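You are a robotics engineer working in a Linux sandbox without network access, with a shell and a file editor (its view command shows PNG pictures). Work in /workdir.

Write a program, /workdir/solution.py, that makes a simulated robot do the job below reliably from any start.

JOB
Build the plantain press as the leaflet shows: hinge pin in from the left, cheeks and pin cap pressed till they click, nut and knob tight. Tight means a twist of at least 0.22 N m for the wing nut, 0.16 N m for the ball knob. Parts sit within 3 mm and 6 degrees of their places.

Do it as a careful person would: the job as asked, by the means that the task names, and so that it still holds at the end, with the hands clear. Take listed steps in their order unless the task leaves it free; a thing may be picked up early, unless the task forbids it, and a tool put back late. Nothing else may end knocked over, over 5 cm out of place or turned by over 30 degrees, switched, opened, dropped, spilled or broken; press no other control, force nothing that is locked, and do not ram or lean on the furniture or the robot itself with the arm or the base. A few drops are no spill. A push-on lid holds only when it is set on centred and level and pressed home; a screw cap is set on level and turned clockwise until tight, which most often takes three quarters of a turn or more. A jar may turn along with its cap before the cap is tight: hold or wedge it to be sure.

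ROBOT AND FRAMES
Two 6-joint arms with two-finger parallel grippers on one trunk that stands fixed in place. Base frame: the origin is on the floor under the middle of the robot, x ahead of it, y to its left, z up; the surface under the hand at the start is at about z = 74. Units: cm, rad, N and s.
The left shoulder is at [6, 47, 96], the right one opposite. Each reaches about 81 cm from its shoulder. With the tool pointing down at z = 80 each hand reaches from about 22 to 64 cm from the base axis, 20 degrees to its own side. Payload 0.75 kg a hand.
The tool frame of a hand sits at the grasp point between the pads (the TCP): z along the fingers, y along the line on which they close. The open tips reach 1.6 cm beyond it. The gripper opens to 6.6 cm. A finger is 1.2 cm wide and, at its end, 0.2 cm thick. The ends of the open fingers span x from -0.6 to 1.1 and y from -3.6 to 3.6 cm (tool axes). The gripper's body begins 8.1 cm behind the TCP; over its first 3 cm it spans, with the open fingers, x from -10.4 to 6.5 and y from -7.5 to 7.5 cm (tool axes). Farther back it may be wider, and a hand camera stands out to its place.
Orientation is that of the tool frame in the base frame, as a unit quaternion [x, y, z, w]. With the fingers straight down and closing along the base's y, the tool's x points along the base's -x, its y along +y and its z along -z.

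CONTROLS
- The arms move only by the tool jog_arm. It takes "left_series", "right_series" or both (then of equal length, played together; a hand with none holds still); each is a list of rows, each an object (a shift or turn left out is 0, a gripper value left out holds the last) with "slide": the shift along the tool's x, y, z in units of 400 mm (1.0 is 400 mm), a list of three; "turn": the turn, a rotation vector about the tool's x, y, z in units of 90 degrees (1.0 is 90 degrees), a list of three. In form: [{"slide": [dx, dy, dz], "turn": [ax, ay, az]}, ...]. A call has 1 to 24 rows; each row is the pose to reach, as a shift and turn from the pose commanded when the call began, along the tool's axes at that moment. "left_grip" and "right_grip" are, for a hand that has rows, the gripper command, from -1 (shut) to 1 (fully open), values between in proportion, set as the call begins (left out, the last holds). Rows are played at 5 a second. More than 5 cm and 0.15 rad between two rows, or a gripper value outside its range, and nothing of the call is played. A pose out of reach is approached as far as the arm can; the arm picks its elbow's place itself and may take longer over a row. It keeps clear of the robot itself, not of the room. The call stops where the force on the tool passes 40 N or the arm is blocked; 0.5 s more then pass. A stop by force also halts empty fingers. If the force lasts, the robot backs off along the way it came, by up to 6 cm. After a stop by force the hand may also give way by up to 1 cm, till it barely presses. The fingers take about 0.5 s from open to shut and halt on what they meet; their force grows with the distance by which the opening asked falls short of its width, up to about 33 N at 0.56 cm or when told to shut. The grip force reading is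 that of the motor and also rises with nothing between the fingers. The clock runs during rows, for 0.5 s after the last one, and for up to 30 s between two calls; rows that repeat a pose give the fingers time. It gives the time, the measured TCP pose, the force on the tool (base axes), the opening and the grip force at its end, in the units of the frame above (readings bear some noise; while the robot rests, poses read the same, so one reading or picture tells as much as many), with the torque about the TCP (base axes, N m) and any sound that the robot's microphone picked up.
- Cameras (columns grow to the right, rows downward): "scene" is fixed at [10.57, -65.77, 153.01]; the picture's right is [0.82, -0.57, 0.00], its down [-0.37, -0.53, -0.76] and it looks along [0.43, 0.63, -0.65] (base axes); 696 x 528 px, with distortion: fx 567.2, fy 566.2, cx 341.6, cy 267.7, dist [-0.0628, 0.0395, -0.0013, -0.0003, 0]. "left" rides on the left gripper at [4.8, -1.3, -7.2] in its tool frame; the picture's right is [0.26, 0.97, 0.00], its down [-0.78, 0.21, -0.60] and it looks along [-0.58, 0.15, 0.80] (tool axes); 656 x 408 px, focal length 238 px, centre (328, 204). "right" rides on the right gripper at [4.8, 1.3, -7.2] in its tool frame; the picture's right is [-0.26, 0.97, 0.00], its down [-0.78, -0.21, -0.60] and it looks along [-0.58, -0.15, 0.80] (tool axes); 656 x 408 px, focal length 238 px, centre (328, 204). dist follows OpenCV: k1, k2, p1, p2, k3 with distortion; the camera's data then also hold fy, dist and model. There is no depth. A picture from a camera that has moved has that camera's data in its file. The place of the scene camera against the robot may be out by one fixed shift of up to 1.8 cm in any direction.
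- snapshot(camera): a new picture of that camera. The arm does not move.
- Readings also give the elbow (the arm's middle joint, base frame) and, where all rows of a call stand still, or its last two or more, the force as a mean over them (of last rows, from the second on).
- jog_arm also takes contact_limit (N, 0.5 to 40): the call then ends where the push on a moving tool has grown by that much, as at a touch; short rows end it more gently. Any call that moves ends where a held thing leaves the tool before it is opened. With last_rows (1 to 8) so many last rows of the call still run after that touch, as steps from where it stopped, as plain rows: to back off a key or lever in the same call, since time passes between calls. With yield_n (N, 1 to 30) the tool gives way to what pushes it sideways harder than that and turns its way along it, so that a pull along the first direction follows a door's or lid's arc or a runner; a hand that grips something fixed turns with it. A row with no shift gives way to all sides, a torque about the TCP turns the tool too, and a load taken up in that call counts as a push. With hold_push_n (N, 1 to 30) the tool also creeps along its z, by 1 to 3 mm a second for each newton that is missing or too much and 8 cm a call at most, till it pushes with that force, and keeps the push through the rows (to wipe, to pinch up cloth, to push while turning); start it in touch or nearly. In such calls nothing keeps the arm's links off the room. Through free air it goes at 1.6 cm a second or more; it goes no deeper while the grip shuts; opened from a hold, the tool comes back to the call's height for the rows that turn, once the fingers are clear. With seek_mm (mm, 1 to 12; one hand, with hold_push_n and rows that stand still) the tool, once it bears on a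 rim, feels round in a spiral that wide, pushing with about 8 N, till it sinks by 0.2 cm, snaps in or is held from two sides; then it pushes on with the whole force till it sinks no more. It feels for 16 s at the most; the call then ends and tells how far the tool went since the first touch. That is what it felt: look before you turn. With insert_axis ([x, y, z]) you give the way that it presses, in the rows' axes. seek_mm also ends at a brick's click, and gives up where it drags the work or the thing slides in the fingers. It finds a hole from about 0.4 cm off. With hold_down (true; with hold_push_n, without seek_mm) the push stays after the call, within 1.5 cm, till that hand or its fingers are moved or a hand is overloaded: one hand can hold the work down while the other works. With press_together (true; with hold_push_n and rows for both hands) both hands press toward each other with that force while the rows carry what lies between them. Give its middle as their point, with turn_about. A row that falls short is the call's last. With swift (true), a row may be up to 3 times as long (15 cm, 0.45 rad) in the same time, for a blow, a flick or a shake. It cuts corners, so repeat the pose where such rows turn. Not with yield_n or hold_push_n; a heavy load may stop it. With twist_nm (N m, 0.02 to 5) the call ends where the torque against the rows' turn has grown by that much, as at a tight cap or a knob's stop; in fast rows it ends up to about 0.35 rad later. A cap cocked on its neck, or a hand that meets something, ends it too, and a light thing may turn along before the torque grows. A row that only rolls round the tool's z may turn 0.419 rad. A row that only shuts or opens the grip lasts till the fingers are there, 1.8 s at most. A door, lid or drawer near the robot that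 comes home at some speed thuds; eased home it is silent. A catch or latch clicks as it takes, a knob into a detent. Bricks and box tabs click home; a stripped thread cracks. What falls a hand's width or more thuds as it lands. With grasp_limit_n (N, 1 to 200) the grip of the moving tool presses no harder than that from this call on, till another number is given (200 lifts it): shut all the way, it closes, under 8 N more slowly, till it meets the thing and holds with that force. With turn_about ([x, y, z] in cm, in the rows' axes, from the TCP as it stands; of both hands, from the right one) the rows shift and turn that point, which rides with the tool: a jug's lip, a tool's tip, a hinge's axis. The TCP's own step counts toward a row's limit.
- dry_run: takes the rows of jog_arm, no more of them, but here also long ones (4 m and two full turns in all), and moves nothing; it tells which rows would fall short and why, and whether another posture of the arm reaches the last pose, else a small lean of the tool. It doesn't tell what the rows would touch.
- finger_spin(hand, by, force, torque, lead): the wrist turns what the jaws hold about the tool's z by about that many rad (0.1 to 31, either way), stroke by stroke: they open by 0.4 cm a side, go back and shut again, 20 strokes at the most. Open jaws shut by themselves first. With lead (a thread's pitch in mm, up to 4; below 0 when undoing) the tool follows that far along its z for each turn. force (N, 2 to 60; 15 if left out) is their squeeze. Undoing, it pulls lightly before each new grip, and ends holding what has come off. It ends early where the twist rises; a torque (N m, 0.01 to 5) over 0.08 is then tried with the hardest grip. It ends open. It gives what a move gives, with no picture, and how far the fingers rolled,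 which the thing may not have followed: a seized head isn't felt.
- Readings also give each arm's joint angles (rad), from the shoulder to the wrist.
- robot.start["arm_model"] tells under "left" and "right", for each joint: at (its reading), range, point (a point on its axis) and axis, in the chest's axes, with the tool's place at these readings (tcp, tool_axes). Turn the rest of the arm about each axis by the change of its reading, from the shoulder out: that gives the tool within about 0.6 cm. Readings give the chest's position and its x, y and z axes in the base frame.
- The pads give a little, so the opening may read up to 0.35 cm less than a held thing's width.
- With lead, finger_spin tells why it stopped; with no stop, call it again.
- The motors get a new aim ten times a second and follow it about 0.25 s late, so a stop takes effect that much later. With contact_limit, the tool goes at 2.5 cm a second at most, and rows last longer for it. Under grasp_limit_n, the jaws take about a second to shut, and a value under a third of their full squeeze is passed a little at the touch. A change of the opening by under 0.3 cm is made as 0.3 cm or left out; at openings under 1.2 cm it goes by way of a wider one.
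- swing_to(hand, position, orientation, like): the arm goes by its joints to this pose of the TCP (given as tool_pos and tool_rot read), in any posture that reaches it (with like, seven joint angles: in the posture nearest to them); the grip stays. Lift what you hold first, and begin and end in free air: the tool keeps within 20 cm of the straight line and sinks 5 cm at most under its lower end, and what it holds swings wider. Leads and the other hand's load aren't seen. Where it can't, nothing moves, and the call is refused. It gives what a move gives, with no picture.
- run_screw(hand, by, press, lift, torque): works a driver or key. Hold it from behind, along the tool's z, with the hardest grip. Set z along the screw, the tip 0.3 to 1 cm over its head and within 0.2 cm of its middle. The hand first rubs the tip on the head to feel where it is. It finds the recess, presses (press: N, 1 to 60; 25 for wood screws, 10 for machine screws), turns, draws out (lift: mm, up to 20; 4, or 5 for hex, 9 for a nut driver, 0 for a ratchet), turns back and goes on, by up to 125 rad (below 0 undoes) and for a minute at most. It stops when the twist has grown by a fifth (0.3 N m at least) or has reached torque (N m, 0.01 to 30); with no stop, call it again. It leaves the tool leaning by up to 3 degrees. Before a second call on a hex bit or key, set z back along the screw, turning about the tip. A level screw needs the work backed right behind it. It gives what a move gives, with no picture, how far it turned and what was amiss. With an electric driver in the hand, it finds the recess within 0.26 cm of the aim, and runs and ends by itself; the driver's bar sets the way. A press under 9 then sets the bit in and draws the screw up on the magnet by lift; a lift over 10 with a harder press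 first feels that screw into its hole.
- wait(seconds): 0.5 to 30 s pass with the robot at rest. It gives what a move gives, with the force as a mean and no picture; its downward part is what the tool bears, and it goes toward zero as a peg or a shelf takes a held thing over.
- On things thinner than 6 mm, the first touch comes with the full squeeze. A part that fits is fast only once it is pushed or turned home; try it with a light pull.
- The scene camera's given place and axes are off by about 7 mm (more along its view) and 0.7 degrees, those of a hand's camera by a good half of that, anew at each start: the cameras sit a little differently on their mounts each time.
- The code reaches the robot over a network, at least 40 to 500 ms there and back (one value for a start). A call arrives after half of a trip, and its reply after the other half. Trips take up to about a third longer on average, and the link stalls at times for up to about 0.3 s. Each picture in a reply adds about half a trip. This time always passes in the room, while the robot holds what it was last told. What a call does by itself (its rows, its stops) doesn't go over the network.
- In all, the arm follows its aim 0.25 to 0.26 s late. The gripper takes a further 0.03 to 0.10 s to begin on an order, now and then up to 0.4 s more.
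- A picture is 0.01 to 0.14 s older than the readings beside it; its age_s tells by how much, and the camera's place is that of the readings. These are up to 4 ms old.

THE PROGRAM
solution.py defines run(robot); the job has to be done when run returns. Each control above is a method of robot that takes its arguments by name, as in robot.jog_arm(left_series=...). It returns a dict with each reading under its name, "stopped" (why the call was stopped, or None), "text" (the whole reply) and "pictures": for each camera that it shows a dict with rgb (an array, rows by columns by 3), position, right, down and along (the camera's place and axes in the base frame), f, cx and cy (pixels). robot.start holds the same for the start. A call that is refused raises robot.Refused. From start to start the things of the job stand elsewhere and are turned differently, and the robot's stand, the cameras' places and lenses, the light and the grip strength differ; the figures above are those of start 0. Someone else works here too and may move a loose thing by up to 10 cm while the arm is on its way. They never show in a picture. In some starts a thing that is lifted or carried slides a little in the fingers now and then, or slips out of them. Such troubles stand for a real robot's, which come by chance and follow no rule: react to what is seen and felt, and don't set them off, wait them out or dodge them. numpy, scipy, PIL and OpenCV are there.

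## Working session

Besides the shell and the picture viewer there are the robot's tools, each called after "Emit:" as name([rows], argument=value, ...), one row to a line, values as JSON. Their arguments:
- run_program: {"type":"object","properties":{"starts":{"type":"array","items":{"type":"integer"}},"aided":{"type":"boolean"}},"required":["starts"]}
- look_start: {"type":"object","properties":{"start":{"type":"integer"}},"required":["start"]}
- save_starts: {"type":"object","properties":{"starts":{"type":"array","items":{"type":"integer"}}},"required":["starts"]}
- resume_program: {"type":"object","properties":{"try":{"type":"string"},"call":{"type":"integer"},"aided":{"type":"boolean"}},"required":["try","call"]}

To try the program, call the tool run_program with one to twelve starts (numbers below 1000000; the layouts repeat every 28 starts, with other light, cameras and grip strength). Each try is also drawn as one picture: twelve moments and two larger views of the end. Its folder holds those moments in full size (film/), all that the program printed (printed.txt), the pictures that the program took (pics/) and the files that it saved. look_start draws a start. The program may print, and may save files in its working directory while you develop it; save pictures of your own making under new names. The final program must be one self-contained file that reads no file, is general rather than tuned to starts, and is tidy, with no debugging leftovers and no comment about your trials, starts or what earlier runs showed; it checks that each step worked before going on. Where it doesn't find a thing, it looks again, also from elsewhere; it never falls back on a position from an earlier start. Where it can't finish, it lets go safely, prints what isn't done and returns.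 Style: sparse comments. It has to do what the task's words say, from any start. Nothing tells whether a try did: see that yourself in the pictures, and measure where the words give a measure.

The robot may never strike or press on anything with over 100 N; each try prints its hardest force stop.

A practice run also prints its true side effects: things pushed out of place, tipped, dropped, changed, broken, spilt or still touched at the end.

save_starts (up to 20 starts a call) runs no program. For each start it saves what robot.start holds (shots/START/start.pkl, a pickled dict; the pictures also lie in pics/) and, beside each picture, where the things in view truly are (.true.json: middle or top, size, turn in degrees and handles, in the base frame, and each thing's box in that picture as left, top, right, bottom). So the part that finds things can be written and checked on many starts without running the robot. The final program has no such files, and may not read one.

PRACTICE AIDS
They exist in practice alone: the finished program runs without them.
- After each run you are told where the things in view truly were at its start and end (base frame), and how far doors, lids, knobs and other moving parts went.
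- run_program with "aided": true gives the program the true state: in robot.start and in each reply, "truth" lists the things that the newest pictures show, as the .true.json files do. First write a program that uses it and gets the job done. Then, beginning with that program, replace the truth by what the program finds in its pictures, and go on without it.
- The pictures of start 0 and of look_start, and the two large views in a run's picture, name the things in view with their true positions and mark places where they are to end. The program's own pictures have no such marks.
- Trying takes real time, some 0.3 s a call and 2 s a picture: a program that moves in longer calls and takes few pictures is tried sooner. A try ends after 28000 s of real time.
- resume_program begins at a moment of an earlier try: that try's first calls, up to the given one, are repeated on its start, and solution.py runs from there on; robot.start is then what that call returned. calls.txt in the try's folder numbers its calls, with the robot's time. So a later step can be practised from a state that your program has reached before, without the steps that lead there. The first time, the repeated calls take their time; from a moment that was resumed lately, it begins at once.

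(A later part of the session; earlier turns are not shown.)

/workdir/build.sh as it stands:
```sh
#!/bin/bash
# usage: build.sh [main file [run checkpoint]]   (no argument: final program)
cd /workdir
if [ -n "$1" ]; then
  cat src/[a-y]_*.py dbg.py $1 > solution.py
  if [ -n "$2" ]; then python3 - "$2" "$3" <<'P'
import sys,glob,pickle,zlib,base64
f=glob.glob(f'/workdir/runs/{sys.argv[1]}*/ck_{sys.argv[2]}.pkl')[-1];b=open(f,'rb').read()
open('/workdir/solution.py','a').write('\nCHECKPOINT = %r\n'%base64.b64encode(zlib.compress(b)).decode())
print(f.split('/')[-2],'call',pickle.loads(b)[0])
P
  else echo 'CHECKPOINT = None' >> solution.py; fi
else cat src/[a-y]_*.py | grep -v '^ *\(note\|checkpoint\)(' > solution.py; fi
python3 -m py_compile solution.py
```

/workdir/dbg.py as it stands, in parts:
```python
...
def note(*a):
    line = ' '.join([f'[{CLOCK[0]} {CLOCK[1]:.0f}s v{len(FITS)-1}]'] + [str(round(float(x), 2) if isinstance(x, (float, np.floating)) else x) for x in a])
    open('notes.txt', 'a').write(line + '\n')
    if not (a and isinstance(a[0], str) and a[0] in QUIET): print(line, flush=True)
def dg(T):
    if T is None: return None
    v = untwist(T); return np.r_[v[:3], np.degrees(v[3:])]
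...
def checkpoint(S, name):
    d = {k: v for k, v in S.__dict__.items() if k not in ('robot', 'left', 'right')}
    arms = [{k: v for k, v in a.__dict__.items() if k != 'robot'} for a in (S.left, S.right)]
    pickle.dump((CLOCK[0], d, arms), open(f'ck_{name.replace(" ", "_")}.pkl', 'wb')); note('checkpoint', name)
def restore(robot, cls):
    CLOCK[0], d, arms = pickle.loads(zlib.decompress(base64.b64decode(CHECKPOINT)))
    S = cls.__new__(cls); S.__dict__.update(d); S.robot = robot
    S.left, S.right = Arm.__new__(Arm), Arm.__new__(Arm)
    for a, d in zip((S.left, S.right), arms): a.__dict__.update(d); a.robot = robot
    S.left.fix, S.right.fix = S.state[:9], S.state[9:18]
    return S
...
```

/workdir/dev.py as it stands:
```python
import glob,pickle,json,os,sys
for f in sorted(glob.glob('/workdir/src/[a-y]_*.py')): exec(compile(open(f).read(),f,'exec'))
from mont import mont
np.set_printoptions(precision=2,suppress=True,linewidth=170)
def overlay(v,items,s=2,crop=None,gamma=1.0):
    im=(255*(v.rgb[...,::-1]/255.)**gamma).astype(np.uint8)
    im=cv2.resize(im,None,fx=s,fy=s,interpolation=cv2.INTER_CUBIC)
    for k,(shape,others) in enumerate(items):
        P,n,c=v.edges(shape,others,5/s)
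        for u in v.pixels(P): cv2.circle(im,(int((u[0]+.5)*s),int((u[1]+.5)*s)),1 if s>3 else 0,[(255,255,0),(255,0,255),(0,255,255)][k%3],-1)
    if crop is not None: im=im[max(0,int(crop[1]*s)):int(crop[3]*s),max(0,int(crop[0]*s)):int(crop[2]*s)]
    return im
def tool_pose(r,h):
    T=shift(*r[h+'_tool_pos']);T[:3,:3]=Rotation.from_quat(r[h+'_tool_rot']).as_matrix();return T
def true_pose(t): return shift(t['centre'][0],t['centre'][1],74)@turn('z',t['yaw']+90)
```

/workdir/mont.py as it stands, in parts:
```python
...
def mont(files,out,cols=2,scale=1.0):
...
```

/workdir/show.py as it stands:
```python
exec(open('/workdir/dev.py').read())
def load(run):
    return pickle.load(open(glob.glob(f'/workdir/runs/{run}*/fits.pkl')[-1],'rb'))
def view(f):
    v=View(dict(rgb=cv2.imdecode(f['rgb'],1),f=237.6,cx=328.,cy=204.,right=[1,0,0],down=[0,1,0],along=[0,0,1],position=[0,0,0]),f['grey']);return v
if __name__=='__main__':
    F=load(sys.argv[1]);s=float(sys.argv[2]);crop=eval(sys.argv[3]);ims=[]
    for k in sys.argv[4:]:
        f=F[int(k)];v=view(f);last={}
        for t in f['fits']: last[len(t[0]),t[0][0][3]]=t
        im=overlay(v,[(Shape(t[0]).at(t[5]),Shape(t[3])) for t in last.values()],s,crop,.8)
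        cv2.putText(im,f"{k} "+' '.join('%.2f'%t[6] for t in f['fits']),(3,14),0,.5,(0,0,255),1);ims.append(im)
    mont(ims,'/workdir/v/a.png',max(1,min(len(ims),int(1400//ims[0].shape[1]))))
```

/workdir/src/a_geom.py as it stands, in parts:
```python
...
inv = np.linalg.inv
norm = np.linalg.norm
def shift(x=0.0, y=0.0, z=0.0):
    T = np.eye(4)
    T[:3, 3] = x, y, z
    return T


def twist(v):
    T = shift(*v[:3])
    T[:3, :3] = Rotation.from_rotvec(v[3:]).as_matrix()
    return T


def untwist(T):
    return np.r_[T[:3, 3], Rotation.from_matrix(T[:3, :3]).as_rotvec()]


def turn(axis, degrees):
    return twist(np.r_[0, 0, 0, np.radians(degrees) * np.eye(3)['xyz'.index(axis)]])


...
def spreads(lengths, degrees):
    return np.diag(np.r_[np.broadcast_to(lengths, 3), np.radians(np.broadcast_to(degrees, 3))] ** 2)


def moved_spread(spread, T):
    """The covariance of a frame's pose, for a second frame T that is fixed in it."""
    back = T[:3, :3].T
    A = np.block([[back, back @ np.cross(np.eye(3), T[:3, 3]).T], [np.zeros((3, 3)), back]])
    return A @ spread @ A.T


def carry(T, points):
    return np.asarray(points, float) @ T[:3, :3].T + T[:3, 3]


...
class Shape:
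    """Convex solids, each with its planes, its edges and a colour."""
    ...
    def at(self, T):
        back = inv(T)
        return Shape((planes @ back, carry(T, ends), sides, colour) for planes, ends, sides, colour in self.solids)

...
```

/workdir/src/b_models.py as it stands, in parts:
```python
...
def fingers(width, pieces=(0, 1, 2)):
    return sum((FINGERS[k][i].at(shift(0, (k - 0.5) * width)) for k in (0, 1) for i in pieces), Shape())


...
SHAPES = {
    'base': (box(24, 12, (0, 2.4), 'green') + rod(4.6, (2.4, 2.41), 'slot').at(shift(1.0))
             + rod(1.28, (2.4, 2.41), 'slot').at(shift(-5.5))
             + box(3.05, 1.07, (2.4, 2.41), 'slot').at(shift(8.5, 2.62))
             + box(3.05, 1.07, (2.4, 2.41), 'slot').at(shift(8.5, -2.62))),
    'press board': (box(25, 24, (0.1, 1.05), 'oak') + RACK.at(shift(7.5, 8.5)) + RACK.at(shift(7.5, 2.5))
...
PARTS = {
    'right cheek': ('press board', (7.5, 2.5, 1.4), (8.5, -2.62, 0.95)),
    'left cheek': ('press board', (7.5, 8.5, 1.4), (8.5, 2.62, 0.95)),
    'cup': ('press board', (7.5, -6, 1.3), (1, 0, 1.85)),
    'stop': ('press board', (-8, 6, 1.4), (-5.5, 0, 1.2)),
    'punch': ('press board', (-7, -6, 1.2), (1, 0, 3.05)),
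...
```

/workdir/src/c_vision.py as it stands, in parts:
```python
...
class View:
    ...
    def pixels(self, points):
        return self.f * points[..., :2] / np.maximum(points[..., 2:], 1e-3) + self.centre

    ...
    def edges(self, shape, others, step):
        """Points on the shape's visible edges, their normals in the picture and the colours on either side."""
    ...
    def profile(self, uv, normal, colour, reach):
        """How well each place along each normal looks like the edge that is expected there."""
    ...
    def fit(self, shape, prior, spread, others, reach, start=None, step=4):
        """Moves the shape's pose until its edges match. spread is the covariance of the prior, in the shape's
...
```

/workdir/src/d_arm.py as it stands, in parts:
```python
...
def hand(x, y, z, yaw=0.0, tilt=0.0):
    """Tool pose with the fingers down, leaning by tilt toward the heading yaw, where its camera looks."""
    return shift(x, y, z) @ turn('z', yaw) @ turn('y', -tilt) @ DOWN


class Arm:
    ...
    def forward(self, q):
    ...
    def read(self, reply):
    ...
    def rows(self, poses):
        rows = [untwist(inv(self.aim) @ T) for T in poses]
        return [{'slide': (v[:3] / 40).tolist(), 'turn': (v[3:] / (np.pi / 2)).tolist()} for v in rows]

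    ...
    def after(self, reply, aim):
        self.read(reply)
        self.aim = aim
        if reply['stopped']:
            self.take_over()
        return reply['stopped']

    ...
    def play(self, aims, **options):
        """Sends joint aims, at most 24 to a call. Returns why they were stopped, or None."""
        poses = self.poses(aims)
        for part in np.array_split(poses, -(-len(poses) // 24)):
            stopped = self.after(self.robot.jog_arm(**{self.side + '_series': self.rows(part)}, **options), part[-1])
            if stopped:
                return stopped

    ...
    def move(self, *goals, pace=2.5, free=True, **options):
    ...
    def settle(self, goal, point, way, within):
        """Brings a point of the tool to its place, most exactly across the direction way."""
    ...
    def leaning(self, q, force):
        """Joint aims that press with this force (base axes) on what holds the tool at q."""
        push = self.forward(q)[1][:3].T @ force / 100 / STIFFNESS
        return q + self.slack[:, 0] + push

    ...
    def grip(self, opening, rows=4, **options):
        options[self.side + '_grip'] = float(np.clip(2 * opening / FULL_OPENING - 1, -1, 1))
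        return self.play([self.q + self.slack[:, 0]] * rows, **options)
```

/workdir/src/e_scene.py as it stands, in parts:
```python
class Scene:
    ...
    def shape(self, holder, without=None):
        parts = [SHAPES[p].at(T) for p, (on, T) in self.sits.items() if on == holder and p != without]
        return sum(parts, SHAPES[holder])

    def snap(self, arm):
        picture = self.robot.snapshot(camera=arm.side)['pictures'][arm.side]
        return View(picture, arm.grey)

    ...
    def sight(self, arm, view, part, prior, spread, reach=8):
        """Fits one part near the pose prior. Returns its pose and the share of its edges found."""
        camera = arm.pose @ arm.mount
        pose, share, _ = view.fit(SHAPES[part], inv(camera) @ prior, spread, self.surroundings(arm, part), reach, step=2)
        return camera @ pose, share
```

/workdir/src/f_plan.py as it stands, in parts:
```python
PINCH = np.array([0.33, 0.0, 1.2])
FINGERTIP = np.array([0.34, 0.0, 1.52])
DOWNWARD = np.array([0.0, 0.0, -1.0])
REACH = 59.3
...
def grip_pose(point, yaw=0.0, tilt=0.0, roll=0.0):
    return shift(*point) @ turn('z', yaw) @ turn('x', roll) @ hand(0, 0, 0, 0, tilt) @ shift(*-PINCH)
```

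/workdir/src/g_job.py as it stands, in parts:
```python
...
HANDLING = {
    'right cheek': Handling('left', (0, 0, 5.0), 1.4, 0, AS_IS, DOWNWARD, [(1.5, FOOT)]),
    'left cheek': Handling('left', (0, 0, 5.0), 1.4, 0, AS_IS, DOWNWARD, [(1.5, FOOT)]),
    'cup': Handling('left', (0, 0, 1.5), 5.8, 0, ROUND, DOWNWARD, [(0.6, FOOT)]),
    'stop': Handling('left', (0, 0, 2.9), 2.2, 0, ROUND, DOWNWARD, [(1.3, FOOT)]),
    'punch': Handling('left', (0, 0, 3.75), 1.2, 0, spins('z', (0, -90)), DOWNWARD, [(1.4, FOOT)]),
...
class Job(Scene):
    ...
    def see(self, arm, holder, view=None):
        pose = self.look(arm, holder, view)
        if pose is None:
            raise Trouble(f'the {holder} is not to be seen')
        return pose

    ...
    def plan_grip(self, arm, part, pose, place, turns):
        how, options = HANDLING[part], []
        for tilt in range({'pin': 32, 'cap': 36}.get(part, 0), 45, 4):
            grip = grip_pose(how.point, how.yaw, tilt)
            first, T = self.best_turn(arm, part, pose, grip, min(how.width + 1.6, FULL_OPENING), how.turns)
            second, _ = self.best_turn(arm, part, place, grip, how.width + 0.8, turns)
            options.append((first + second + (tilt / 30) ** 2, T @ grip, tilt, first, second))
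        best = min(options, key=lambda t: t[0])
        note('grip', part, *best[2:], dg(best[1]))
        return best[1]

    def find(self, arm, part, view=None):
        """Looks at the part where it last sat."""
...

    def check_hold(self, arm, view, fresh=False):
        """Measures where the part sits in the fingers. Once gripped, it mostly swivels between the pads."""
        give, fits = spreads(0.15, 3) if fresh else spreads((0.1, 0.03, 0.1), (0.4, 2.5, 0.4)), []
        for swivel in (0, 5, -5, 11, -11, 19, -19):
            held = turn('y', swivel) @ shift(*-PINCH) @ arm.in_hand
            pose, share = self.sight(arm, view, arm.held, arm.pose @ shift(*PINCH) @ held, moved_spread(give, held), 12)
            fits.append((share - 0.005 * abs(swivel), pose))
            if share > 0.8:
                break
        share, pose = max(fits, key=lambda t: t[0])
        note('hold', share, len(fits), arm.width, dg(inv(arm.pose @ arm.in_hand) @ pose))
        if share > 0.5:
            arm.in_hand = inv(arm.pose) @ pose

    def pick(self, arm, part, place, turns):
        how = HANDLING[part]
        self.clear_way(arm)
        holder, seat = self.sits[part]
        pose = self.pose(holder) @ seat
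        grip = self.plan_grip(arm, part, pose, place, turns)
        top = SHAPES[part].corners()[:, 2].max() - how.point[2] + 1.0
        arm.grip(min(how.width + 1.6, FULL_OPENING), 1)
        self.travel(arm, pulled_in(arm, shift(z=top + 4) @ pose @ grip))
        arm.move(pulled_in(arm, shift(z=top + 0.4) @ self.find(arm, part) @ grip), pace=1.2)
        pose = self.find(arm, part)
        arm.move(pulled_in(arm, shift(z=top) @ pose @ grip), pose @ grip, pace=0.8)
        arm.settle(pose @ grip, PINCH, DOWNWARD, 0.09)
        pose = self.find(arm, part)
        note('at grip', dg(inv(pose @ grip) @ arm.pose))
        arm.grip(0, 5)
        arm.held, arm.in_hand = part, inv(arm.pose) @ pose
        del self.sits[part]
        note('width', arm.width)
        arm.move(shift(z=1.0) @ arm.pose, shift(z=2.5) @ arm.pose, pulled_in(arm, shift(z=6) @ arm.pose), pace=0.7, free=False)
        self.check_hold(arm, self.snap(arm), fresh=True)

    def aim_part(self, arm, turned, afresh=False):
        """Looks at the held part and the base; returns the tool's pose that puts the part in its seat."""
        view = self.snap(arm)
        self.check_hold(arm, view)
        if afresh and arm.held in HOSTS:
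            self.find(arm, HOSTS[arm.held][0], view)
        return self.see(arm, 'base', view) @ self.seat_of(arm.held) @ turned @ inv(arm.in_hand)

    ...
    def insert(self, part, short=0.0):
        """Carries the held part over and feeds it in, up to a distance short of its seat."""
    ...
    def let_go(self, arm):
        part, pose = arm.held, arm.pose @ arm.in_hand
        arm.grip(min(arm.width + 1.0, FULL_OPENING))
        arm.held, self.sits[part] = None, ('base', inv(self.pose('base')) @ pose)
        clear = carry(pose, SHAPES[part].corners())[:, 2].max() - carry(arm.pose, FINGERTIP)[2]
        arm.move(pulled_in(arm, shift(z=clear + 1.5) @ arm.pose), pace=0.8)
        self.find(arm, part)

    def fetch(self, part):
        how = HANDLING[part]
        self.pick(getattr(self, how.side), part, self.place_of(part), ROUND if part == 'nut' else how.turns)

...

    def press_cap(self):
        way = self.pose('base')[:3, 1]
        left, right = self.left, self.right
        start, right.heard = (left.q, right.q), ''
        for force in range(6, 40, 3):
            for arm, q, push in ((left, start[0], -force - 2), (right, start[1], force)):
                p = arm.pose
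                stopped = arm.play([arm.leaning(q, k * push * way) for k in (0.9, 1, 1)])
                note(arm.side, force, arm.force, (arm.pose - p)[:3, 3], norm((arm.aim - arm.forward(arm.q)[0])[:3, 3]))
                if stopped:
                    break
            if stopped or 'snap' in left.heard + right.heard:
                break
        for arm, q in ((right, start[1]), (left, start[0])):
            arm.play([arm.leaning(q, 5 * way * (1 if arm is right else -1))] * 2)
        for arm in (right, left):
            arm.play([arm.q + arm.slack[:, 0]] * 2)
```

View /workdir/v/a1.png

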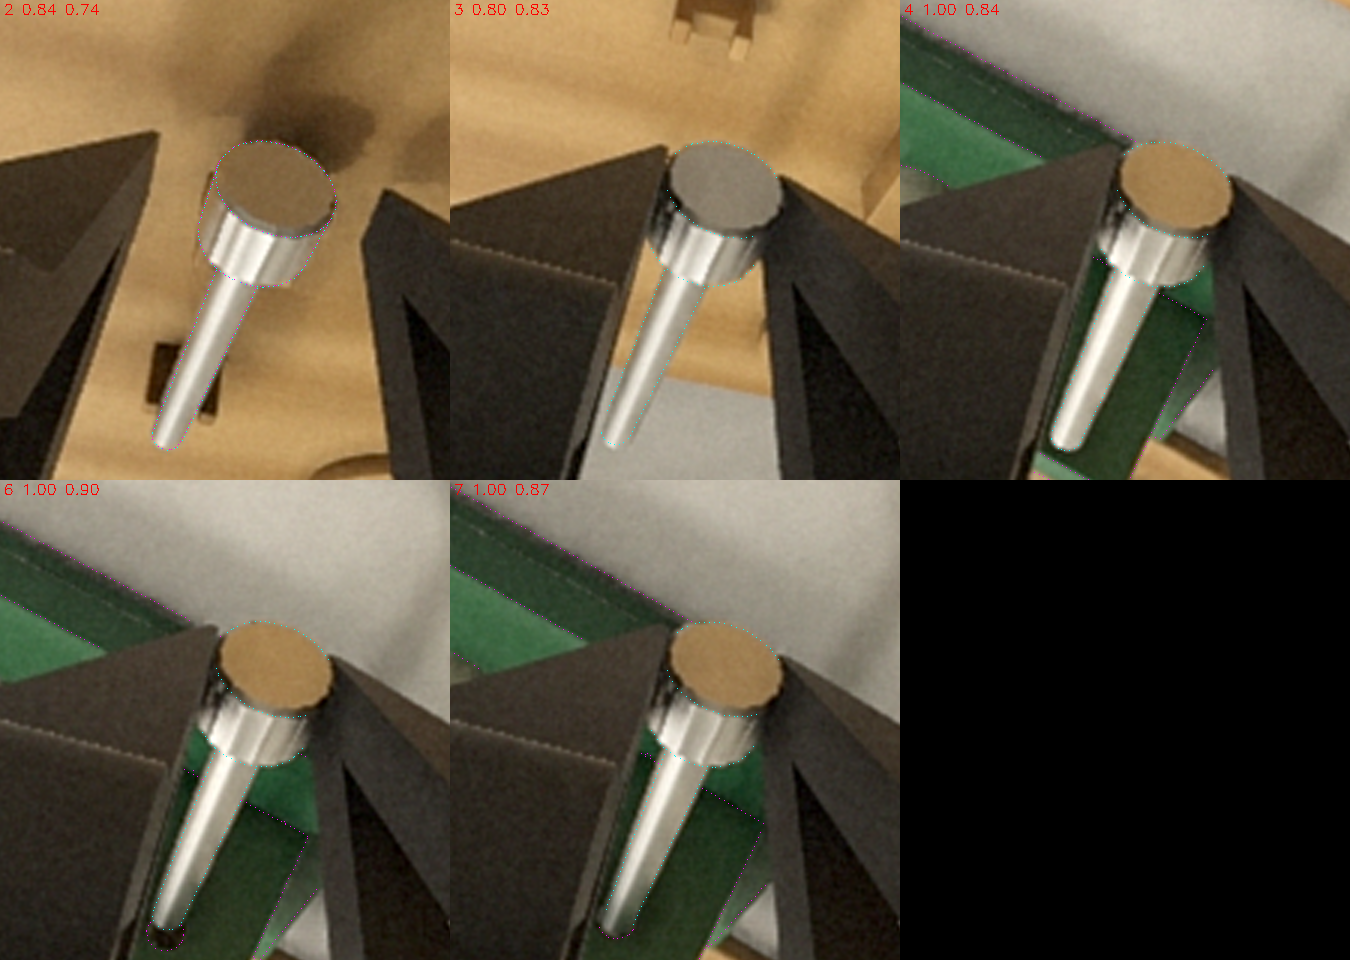

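```bash
cd /workdir && cat > t6.py <<'E'
exec(open('/workdir/show.py').read().split("if __name__")[0])
import time
def test(run,tilt,idx,part='pin'):
    F=load(run);how=HANDLING[part];gripped=inv(grip_pose(how.point,how.yaw,tilt))
    for k in idx:
        f=F[k];v=view(f);t=[t for t in f['fits'] if len(t[0])==len(SHAPES[part].solids)][0]
        others=Shape(t[3]);out=[]
        for s0 in (0,6,-6,12,-12):
            t0=time.time();fits=[]
            for sw in (0,4,-4,9,-9,15,-15):
                held=turn('y',s0+sw)@shift(*-PINCH)@gripped
                prior=inv(f['mount'])@shift(*PINCH)@held
                pose,share,_=v.fit(SHAPES[part],prior,moved_spread(spreads((.1,.06,.1),(1,2,1)),held),others,10,step=2)
                fits.append((share-0.002*abs(sw),pose,share))
            _,pose,share=max(fits,key=lambda t:t[0])
            d=dg2(shift(*-PINCH)@f['mount']@pose@inv(gripped)@shift(*PINCH))
            out.append(f'{share:.2f} sw{d[4]:5.1f}')
            if s0==0: first=d;al=[f"{a[2]:.2f}/{dg2(shift(*-PINCH)@f['mount']@a[1]@inv(gripped)@shift(*PINCH))[4]:.0f}" for a in fits]
        print(run,k,first,' | '.join(out),al,f'{time.time()-t0:.1f}s')
def dg2(T):
    v=untwist(T);return np.r_[v[:3],np.degrees(v[3:])]
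test('033',32,[3,4,5,6,7,8,12,24])
test('032',20,[3,4,6,7,9,12,16])
E
python3 t6.py
```

```text
033 3 [-0.03  0.02 -0.02  0.62  2.6   0.88] 0.69 sw  2.6 | 0.67 sw  0.1 | 0.70 sw  3.3 | 0.70 sw  3.3 | 0.70 sw  3.3 ['0.66/1', '0.69/3', '0.64/-0', '0.66/6', '0.61/-5', '0.60/16', '0.58/-8'] 0.2s
033 4 [-0.    0.02 -0.09 -0.07  0.07 -0.17] 1.00 sw  0.1 | 1.00 sw  0.3 | 1.00 sw -0.0 | 1.00 sw -0.0 | 1.00 sw -0.4 ['0.99/-0', '1.00/0', '0.99/-1', '0.96/1', '0.88/-7', '0.71/7', '0.87/-8'] 0.2s
033 5 [-0.04  0.03 -0.05 -0.04  0.22 -0.14] 1.00 sw  0.2 | 1.00 sw  0.4 | 1.00 sw  0.1 | 1.00 sw  0.6 | 1.00 sw  0.1 ['0.97/-0', '1.00/0', '1.00/-1', '0.93/2', '0.84/-7', '0.73/8', '0.85/-9'] 0.2s
033 6 [-0.02  0.01 -0.07 -0.1   0.32 -0.21] 1.00 sw  0.3 | 1.00 sw  0.4 | 0.99 sw -0.3 | 0.99 sw  0.2 | 0.99 sw  0.2 ['0.99/-0', '1.00/0', '0.96/-1', '0.96/2', '0.88/-6', '0.76/11', '0.84/-10'] 0.2s
033 7 [-0.01  0.01 -0.08 -0.1   0.32 -0.22] 1.00 sw  0.3 | 1.00 sw  0.7 | 1.00 sw  0.2 | 1.00 sw  0.2 | 1.00 sw -0.3 ['0.99/-0', '1.00/0', '0.97/-0', '0.97/2', '0.91/-7', '0.70/10', '0.88/-9'] 0.2s
033 8 [-0.01  0.01 -0.07  0.06  0.03  0.04] 1.00 sw  0.0 | 1.00 sw  0.2 | 1.00 sw -0.2 | 1.00 sw  0.3 | 1.00 sw -0.6 ['1.00/0', '1.00/0', '1.00/-0', '0.94/2', '0.88/-6', '0.78/11', '0.79/-9'] 0.2s
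033 12 [-0.01  0.01 -0.07 -0.02  0.15 -0.09] 1.00 sw  0.1 | 1.00 sw  0.7 | 1.00 sw -0.0 | 1.00 sw  0.4 | 1.00 sw -0.2 ['1.00/0', '1.00/0', '0.97/-0', '0.96/2', '0.90/-6', '0.72/10', '0.89/-9'] 0.2s
033 24 [-0.01  0.02 -0.07 -0.24  1.99 -0.39] 1.00 sw  2.0 | 1.00 sw  2.2 | 1.00 sw  1.9 | 1.00 sw  1.9 | 1.00 sw  1.9 ['0.99/2', '1.00/2', '0.90/-4', '0.97/4', '0.82/-6', '0.86/6', '0.80/-10'] 0.2s
032 3 [0.01 0.03 0.05 0.14 2.96 0.17] 0.82 sw  3.0 | 0.86 sw  7.3 | 0.81 sw  0.8 | 0.80 sw  6.8 | 0.81 sw  0.8 ['0.78/0', '0.82/3', '0.77/0', '0.82/7', '0.67/-7', '0.79/11', '0.68/-10'] 0.2s
032 4 [0.03 0.01 0.01 0.05 0.03 0.24] 1.00 sw  0.0 | 1.00 sw  0.5 | 1.00 sw -0.1 | 1.00 sw  0.7 | 1.00 sw -0.2 ['1.00/0', '1.00/0', '1.00/-0', '0.95/3', '0.92/-6', '0.81/9', '0.90/-9'] 0.2s
032 6 [0.02 0.01 0.01 0.15 0.18 0.1 ] 1.00 sw  0.2 | 1.00 sw  3.0 | 1.00 sw  0.5 | 1.00 sw  0.5 | 0.99 sw -0.1 ['1.00/0', '1.00/0', '0.99/-0', '0.99/3', '0.90/-7', '0.79/9', '0.87/-10'] 0.2s
032 7 [ 0.02  0.    0.02 -0.07 -0.48 -0.13] 1.00 sw -0.5 | 1.00 sw  1.9 | 1.00 sw -1.1 | 1.00 sw  2.9 | 1.00 sw -1.7 ['1.00/-0', '1.00/1', '0.99/-5', '1.00/3', '0.93/-7', '0.71/13', '0.83/-10'] 0.2s
032 9 [ 0.03  0.01  0.01 -0.14 -0.57 -0.35] 1.00 sw -0.6 | 1.00 sw  1.7 | 1.00 sw  0.5 | 1.00 sw  0.5 | 1.00 sw  0.5 ['1.00/-1', '1.00/1', '0.94/-6', '0.94/3', '0.89/-7', '0.76/13', '0.80/-11'] 0.2s
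032 12 [ 0.02  0.03  0.02 -0.14 -1.38 -0.42] 0.94 sw -1.4 | 0.93 sw -0.4 | 0.95 sw -2.1 | 0.94 sw 11.1 | 0.94 sw -2.5 ['0.94/-1', '0.91/1', '0.94/-3', '0.81/8', '0.83/-9', '0.87/13', '0.75/-10'] 0.2s
032 16 [ 0.02  0.04  0.03 -0.03  1.66 -0.11] 0.91 sw  1.7 | 0.91 sw  2.7 | 0.89 sw  1.2 | 0.92 sw -1.3 | 0.92 sw -1.3 ['0.90/-0', '0.91/2', '0.90/-5', '0.81/8', '0.79/-7', '0.91/14', '0.66/-12'] 0.2s
```

```bash
cd /workdir && python3 - <<'E'
import re
p='src/g_job.py';s=open(p).read()
a=s.index("    def check_hold(");b=s.index("    def pick(")
s=s[:a]+'''    def check_hold(self, arm, view):
        """Measures where the part sits in the fingers. The pads square it up, but it may slide or swivel between them."""
        gripped, fits = shift(*-PINCH) @ arm.gripped, []
        slip = untwist(shift(*-PINCH) @ arm.in_hand @ inv(gripped)) * [1, 0, 1, 0, 1, 0]
        for swivel in (0, 5, -5, 11, -11, 19, -19):
            held = turn('y', swivel) @ twist(slip) @ gripped
            give = moved_spread(spreads((0.1, 0.06, 0.1), (1, 1.8, 1)), held)
            pose, share = self.sight(arm, view, arm.held, arm.pose @ shift(*PINCH) @ held, give, 10)
            fits.append((share - 0.05 * (swivel != 0) - 0.002 * abs(swivel), pose))
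            if fits[-1][0] > 0.92:
                break
        share, pose = max(fits, key=lambda t: t[0])
        note('hold', share, len(fits), arm.width, dg(shift(*-PINCH) @ inv(arm.pose) @ pose @ inv(gripped)))
        if share > 0.6:
            arm.in_hand = inv(arm.pose) @ pose

'''+s[b:]
s=s.replace("arm.held, arm.in_hand = part, inv(arm.pose) @ pose","arm.held, arm.in_hand, arm.gripped = part, inv(arm.pose) @ pose, inv(grip)")
s=s.replace("self.check_hold(arm, self.snap(arm), fresh=True)","self.check_hold(arm, self.snap(arm))")
s=s.replace("{'pin': 32, 'cap': 36}","{'pin': 20, 'cap': 20}")
a=s.index("    def press_cap(")
s=s[:a]+'''    def touch(self, arm, point, yaw, tilt):
        """Sets the front corner of the shut fingers on a point of the base, coming level from the side."""
        goal = self.pose('base') @ hand(*point, yaw, tilt) @ shift(*-FRONT_CORNER)
        way = self.pose('base')[:3, :3] @ turn('z', yaw)[:3, 0]
        arm.grip(0)
        arm.move(shift(*-1.6 * way) @ shift(z=3) @ goal, shift(*-1.2 * way) @ goal, pace=1.2)
        goal = self.see(arm, 'base') @ hand(*point, yaw, tilt) @ shift(*-FRONT_CORNER)
        arm.settle(shift(*-1.0 * way) @ goal, FRONT_CORNER, way, 0.1)
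        arm.move(shift(*0.2 * way) @ goal, pace=0.25, free=False)
        return way

    def squeeze(self, leans):
        """Both arms lean at once; leans holds each one's joint aims."""
        poses = [[arm.forward(q)[0] for q in aims] for arm, aims in leans.items()]
        reply = self.robot.jog_arm(**{arm.side + '_series': arm.rows(rows) for arm, rows in zip(leans, poses)})
        return any([arm.after(reply, rows[-1]) for arm, rows in zip(leans, poses)])
'''
open(p,'w').write(s)
p='src/f_plan.py';s=open(p).read()
s=s.replace("DOWNWARD =","FRONT_CORNER = np.array([-0.15, 0.0, 1.52])\nDOWNWARD =",1)
open(p,'w').write(s)
E
cat > m3.py <<'E'
def main(robot):
    S=restore(robot,Job);p='pin';S.left.busy=S.right.busy=False
    S.fetch(p);checkpoint(S,'got '+p);arm=S.insert(p,.3)
    S.let_go(arm)
    way=S.touch(arm,(8.5,4.52,7.0),-90,45);q=arm.q
    arm.play([arm.leaning(q,k*way) for k in (2,4,6,6,6)]);note(arm.force,carry(inv(S.see(arm,'base'))@arm.pose,FRONT_CORNER))
    arm.play([arm.leaning(arm.q,2*way)]*3)
    S.sits['pin']='base',shift(*PARTS['pin'][2]);S.find(arm,'pin');arm.busy=True;arm.heard=''
    checkpoint(S,p)
    p='cap'
    S.fetch(p);checkpoint(S,'got '+p);arm=S.insert(p,.5);checkpoint(S,'cap on')
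    L,R=S.left,S.right;q=L.q,R.q;R.heard='';last=2
    for force in range(6,40,3):
        fs=np.r_[np.linspace(last,force,3)[1:],force,force];last=force
        st=S.squeeze({L:[L.leaning(q[0],f*way) for f in fs],R:[R.leaning(q[1],-f*way) for f in fs]})
        note(force,L.force,R.force,*[(a.forward(a.q)[0]-a.forward(k)[0])[:3,3] for a,k in zip((L,R),q)],*[norm((a.aim-a.forward(a.q)[0])[:3,3]) for a in (L,R)])
        if st or 'snap' in R.heard: break
    if not st:
        fs=np.linspace(force,0,8)
        S.squeeze({L:[L.leaning(q[0],f*way) for f in fs],R:[R.leaning(q[1],-f*way) for f in fs]})
    S.aim_part(arm,np.eye(4));note(dg(inv(S.see(arm,'base'))@arm.pose@arm.in_hand))
    checkpoint(S,'cap pressed')
E
./build.sh m3.py 031 lever
```

```text
031_start0 call 272
```

Emit:
resume_program(try="031_start0", call=272)

```text
start 0: the program ran to its end; ended at 667 s after 104 calls; force stops 0; side effects: press pin cap is still touched; picture: runs/034_start0/film.png
truly, at the start (base frame, cm): press base middle [58.1, 11.1, 75.2], turned -87.0 degrees; lever stop middle [44.3, 41.8, 77.7], turned -89.0 degrees; cup mould middle [60.1, 30.2, 76.6], turned -89.0 degrees; punch middle [45.6, 29.9, 78.8], turned -89.0 degrees; press lever middle [48.5, -17.2, 78.1], turned -92.0 degrees; hinge pin middle [51.8, 38.9, 76.8], turned 1.0 degrees; thick washer middle [41.1, -8.4, 76.3], turned -92.0 degrees; hinge cheek middle [59.8, 44.7, 79.4], turned -89.0 degrees; hinge cheek middle [59.9, 38.7, 79.4], turned -89.0 degrees; pin cap middle [41.3, -1.9, 76.2], turned -2.0 degrees; wing nut middle [49.3, -3.7, 76.3], turned -92.0 degrees; ball knob middle [56.7, -5.4, 77.7], turned -92.0 degrees; press board middle [52.5, 36.0, 75.4], turned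 -89.0 degrees; lever board middle [49.1, -9.7, 75.4], turned -92.0 degrees
truly, at the end (base frame, cm): press base middle [37.1, 10.6, 75.2], turned -90.0 degrees; lever stop middle [31.6, 10.5, 77.5], turned -150.0 degrees; cup mould middle [38.1, 10.5, 77.1], turned -110.0 degrees; punch middle [38.0, 10.6, 80.5], turned 180.0 degrees; press lever middle [35.9, 10.5, 81.8], turned -90.0 degrees; hinge pin middle [45.6, 10.6, 81.0], turned -177.0 degrees; thick washer middle [41.0, -8.8, 76.3], turned -91.0 degrees; hinge cheek middle [45.5, 13.2, 79.0], turned -90.0 degrees; hinge cheek middle [45.6, 8.0, 79.0], turned -90.0 degrees; pin cap middle [45.5, 6.2, 81.1], turned -2.0 degrees; wing nut middle [49.2, -3.9, 76.3], turned -93.0 degrees; ball knob middle [56.7, -5.6, 77.7], turned -92.0 degrees; lever board middle [49.0, -10.0, 75.4], turned -91.0 degrees; press board middle [52.2, 36.0, 75.4], turned -89.0 degrees
42 -0.03  1.11] [-6.3  4.3 -0.8]
[319 569s v14] over 2.7 [ 0.07  2.98  0.13 -0.27  0.79  0.61] at rim [0.07 2.7  0.13]
[321 572s v15] probe [ 0.13  2.75  0.09 -0.09  0.32  0.53] [-2.1  4.2  4.9]
[323 578s v16] stir [-0.07  2.24 -1.39 10.08 -0.28 -0.18] [ 4.9 -1.8  0. ]
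[325 582s v17] down [-0.04  0.59  0.07  0.44  0.03 -0.06] [-2.9  2.5 -0.8]
[328 586s v18] find pin 1.0 [ 0.02  0.44  0.05 -0.11 20.3  -0.13]
[338 603s v20] [ 0.63  6.2  -1.1 ] [9.08 5.08 6.83]
[340 604s v21] find pin 0.0 [ 0.  0.  0.  0. -0.  0.]
[340 604s v21] checkpoint pin
[340 604s v21] grip cap 20 2.6 3.77 [  -0.     -1.15    1.14 -116.4   116.4    20.53]
[344 614s v22] find cap 0.91 [-0.02  0.04 -0.01  0.06 -0.    0.12]
[346 616s v23] find cap 0.96 [-0.01  0.09 -0.04  0.1  -0.    0.16]
[348 619s v24] find cap 0.74 [-0.02  0.15 -0.04 -0.01 -0.01 -0.59]
[348 619s v24] at grip [-0.    0.06  0.05 -0.02 -0.46 -0.84]
[349 622s v24] width 2.18
[351 625s v25] checkpoint got cap
[353 631s v26] find pin 0.0 [-0.  0. -0. -0. -0. -0.]
[355 634s v27] find pin 0.59 [-0.02  0.06  0.02 -0.31  0.   -0.64]
[363 647s v28] over 1.3 [-0.15 -1.68 -0.14 -0.43  0.44 -0.1 ] at rim [-0.14 -1.3  -0.14]
[365 650s v29] probe [ 0.02 -1.02 -0.25 -0.1   0.08 -0.83] [-1.7 -4.9  0. ]
[367 653s v30] down [ 0.09 -0.67 -0.09 -0.2   0.38 -0.24] [-1.  -4.2  0. ]
[367 653s v30] checkpoint cap on
[368 655s v30] 6 [-1.72  7.54 -0.33] [ 3.37 -1.07 -4.03] [0.12 0.01 0.2 ] [-0.01  0.13  0.05] 2.48 3.57
[369 657s v30] 9 [-1.42 10.5  -0.36] [ 0.63 -8.86 -4.58] [ 0.15 -0.01  0.23] [-0.04  0.18  0.04] 3.35 4.63
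[370 659s v30] 12 [-3.16 14.7   0.56] [  0.64 -13.04  -4.09] [ 0.12 -0.09  0.32] [-0.09  0.31  0.06] 4.16 5.65
[371 660s v30] 15 [-0.98 17.48 -0.05] [  3.34 -11.39  -1.97] [ 0.14 -0.07  0.32] [-0.08  0.34  0.05] 5.13 6.82
[372 662s v30] 18 [ 1.68 21.56  0.53] [  2.43 -14.53  -1.69] [ 0.17 -0.07  0.35] [-0.08  0.35  0.03] 6.09 8.03
[373 664s v30] ROBOT jog_arm ['heard: snap']
[373 664s v30] 21 [ 0.73 24.03  0.43] [  2.32 -18.01  -1.96] [ 0.24 -0.11  0.41] [-0.11  0.38  0.04] 7.03 9.19
Traceback (most recent call last):
  File "solution.py", line 1117, in run
    try: main(Spy(robot))
         ~~~~^^^^^^^^^^^^
  File "solution.py", line 1140, in main
    S.aim_part(arm,np.eye(4));note(dg(inv(S.see(arm,'base'))@arm.pose@arm.in_hand))
                                          ~~~~~^^^^^^^^^^^^
  File "solution.py", line 795, in see
    raise Trouble(f'the {holder} is not to be seen')
<run_path>.Trouble: the base is not to be seen
```

```bash
cd /workdir && cut -c1-150 runs/034_start0/notes.txt | sed -n 8,42p; python3 show.py 034 2 "(200,60,430,280)" 14 15 16 17 18 && cp v/a.png v/a1.png;  python3 show.py 034 1 None 19 20 24 25 26 27 28 30 && cp v/a.png v/a2.png
```

```text
[283 509s v3] checkpoint got pin
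[285 515s v4] hold 1.0 1 1.67 [-0.05  0.01 -0.01 -0.02 -0.16  0.02]
[287 517s v5] hold 1.0 1 1.67 [-0.05  0.01 -0.02 -0.03 -0.1  -0.02]
[289 520s v6] hold 1.0 1 1.67 [-0.05  0.01 -0.03 -0.06 -0.04 -0.09]
[294 529s v6] over 7.9 [ 0.01  8.16 -0.   -0.21  0.53  0.55] at rim [ 0.01  7.9  -0.  ]
[296 532s v7] hold 1.0 1 1.67 [-0.04  0.01 -0.02 -0.01  0.05  0.04]
[296 532s v7] probe [ 0.14  8.04 -0.33 -1.33  1.93  1.23] [-3.6  2.8 -1. ]
[298 537s v8] hold 1.0 1 1.67 [-0.04  0.01 -0.02  0.02  0.3   0.14]
[298 537s v8] stir [ 0.11  8.05 -0.25 -0.96  1.71  0.97] [-1.6  4.2  0. ]
[300 540s v9] hold 1.0 1 1.67 [-0.04  0.01 -0.03  0.02  0.37  0.13]
[302 542s v10] hold 1.0 1 1.67 [-0.03  0.01 -0.03  0.16  0.38  0.08]
[302 542s v10] over 7.9 [-0.05  8.12 -0.02  0.03  0.14 -0.17] at rim [-0.04  7.9  -0.02]
[304 545s v11] hold 1.0 1 1.67 [-0.03  0.01 -0.04 -0.18 -1.24 -0.45]
[304 545s v11] probe [ 0.09  7.58  0.01 -3.17  1.46  1.1 ] [-3.6  1.6 -0.3]
[306 548s v12] hold 1.0 1 1.67 [-0.03  0.01 -0.05 -0.18 -1.79 -0.45]
[309 553s v12] over 6.4 [-0.    6.68 -0.03  0.06 -0.2   0.15] at rim [-0.    6.4  -0.03]
[311 556s v13] hold 1.0 1 1.67 [-0.01  0.01 -0.06 -0.28 -2.28 -0.81]
[311 556s v13] probe [ 0.05  6.11  0.15 -0.42 -0.03  1.11] [-6.3  4.3 -0.8]
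[313 559s v14] hold 0.95 1 1.67 [-0.03  0.03 -0.04 -0.24 -2.84 -0.85]
[319 569s v14] over 2.7 [ 0.07  2.98  0.13 -0.27  0.79  0.61] at rim [0.07 2.7  0.13]
[321 572s v15] hold 0.91 7 1.67 [-0.04  0.03 -0.02 -0.26 -3.18 -0.92]
[321 572s v15] probe [ 0.13  2.75  0.09 -0.09  0.32  0.53] [-2.1  4.2  4.9]
[323 578s v16] hold 0.86 7 1.67 [-0.06  0.03 -0.04 -0.12  7.67 -0.32]
[323 578s v16] stir [-0.07  2.24 -1.39 10.08 -0.28 -0.18] [ 4.9 -1.8  0. ]
[325 582s v17] hold 0.76 7 1.67 [-0.04  0.02 -0.03  0.01  7.7  -0.03]
[325 582s v17] down [-0.04  0.59  0.07  0.44  0.03 -0.06] [-2.9  2.5 -0.8]
[328 586s v18] find pin 1.0 [ 0.02  0.44  0.05 -0.11 20.3  -0.13]
[338 603s v20] [ 0.63  6.2  -1.1 ] [9.08 5.08 6.83]
[340 604s v21] find pin 0.0 [ 0.  0.  0.  0. -0.  0.]
[340 604s v21] checkpoint pin
[340 604s v21] grip cap 20 2.6 3.77 [  -0.     -1.15    1.14 -116.4   116.4    20.53]
[344 614s v22] find cap 0.91 [-0.02  0.04 -0.01  0.06 -0.    0.12]
[346 616s v23] find cap 0.96 [-0.01  0.09 -0.04  0.1  -0.    0.16]
[348 619s v24] find cap 0.74 [-0.02  0.15 -0.04 -0.01 -0.01 -0.59]
[348 619s v24] at grip [-0.    0.06  0.05 -0.02 -0.46 -0.84]
```

View /workdir/v/a1.png

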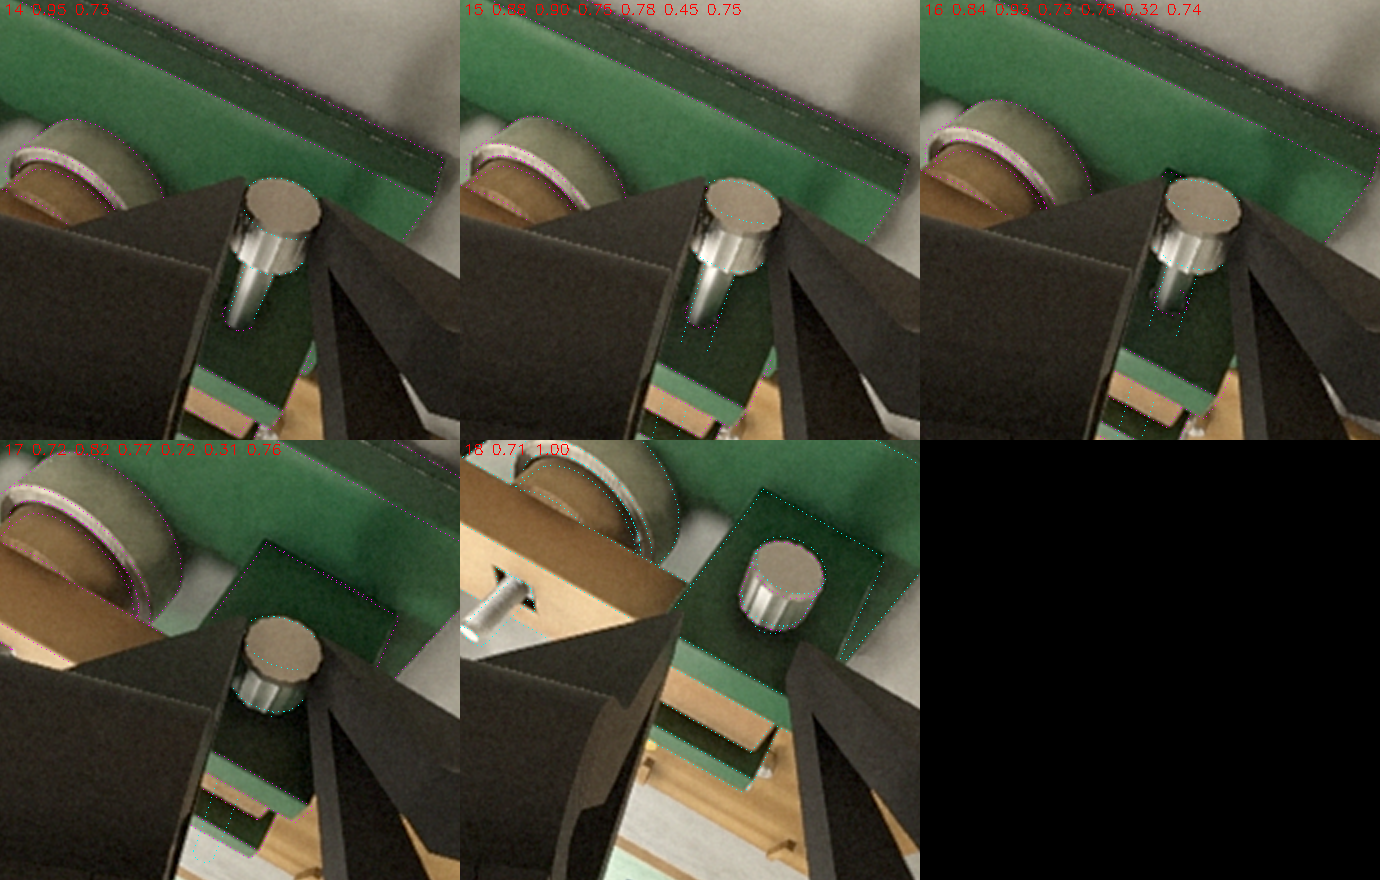

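View /workdir/v/a2.png

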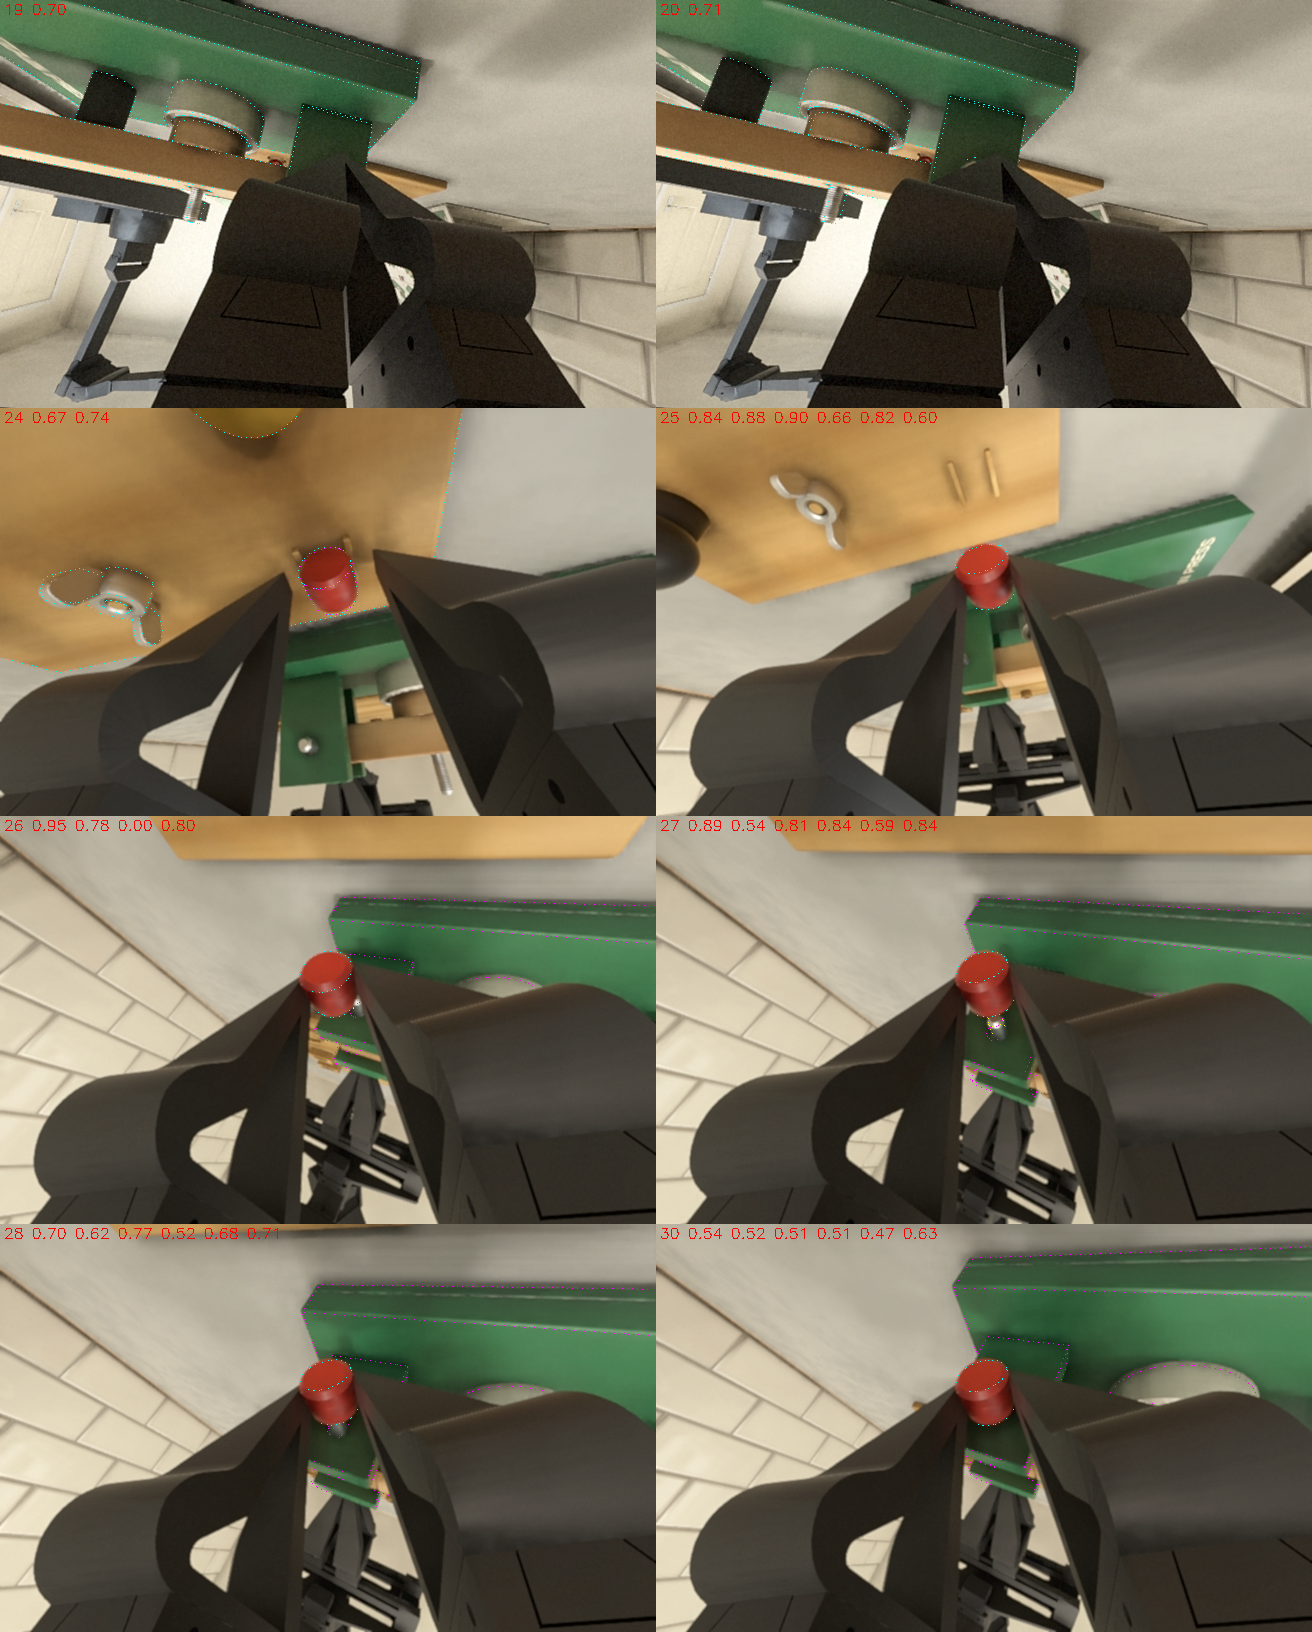

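```bash
cd /workdir && cat > sup.py <<'E'
# sup.py run scale crop idx... : green = supported edge, red = missed, blue = same colour both sides
exec(open('/workdir/show.py').read().split("if __name__")[0])
F=load(sys.argv[1]);s=float(sys.argv[2]);crop=eval(sys.argv[3]);ims=[]
for k in sys.argv[4:]:
    f=F[int(k)];v=view(f);last={}
    for t in f['fits']:
        key=len(t[0]),t[0][0][3]
        if key not in last or t[6]>last[key][6]: last[key]=t
    im=overlay(v,[],s,None,.8)
    for t in last.values():
        P,n,c=v.edges(Shape(t[0]).at(t[5]),Shape(t[3]),3);uv=v.pixels(P)
        if not len(P):continue
        place,score=v.profile(uv,n,c,4);tot=(score*np.exp(-.5*(place/.7)**2)).sum(1)
        for u,a,b in zip(uv,tot,c[0]==c[1]): cv2.circle(im,(int((u[0]+.5)*s),int((u[1]+.5)*s)),1,(255,100,0) if b else (0,255,0) if a>.1 else (0,0,255),-1)
    if crop: im=im[int(crop[1]*s):int(crop[3]*s),int(crop[0]*s):int(crop[2]*s)].copy()
    cv2.putText(im,f"{k} "+' '.join('%.2f'%t[6] for t in last.values()),(3,14),0,.5,(0,0,255),1);ims.append(im)
mont(ims,'/workdir/v/a.png',max(1,min(len(ims),int(1400//ims[0].shape[1]))))
E
python3 sup.py 034 1.7 "(256,0,656,300)" 30 31 && cp v/a.png v/a1.png; python3 show.py 034 5 "(280,120,375,215)" 23 24 25 27 28 30
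```

```text
(no output)
```

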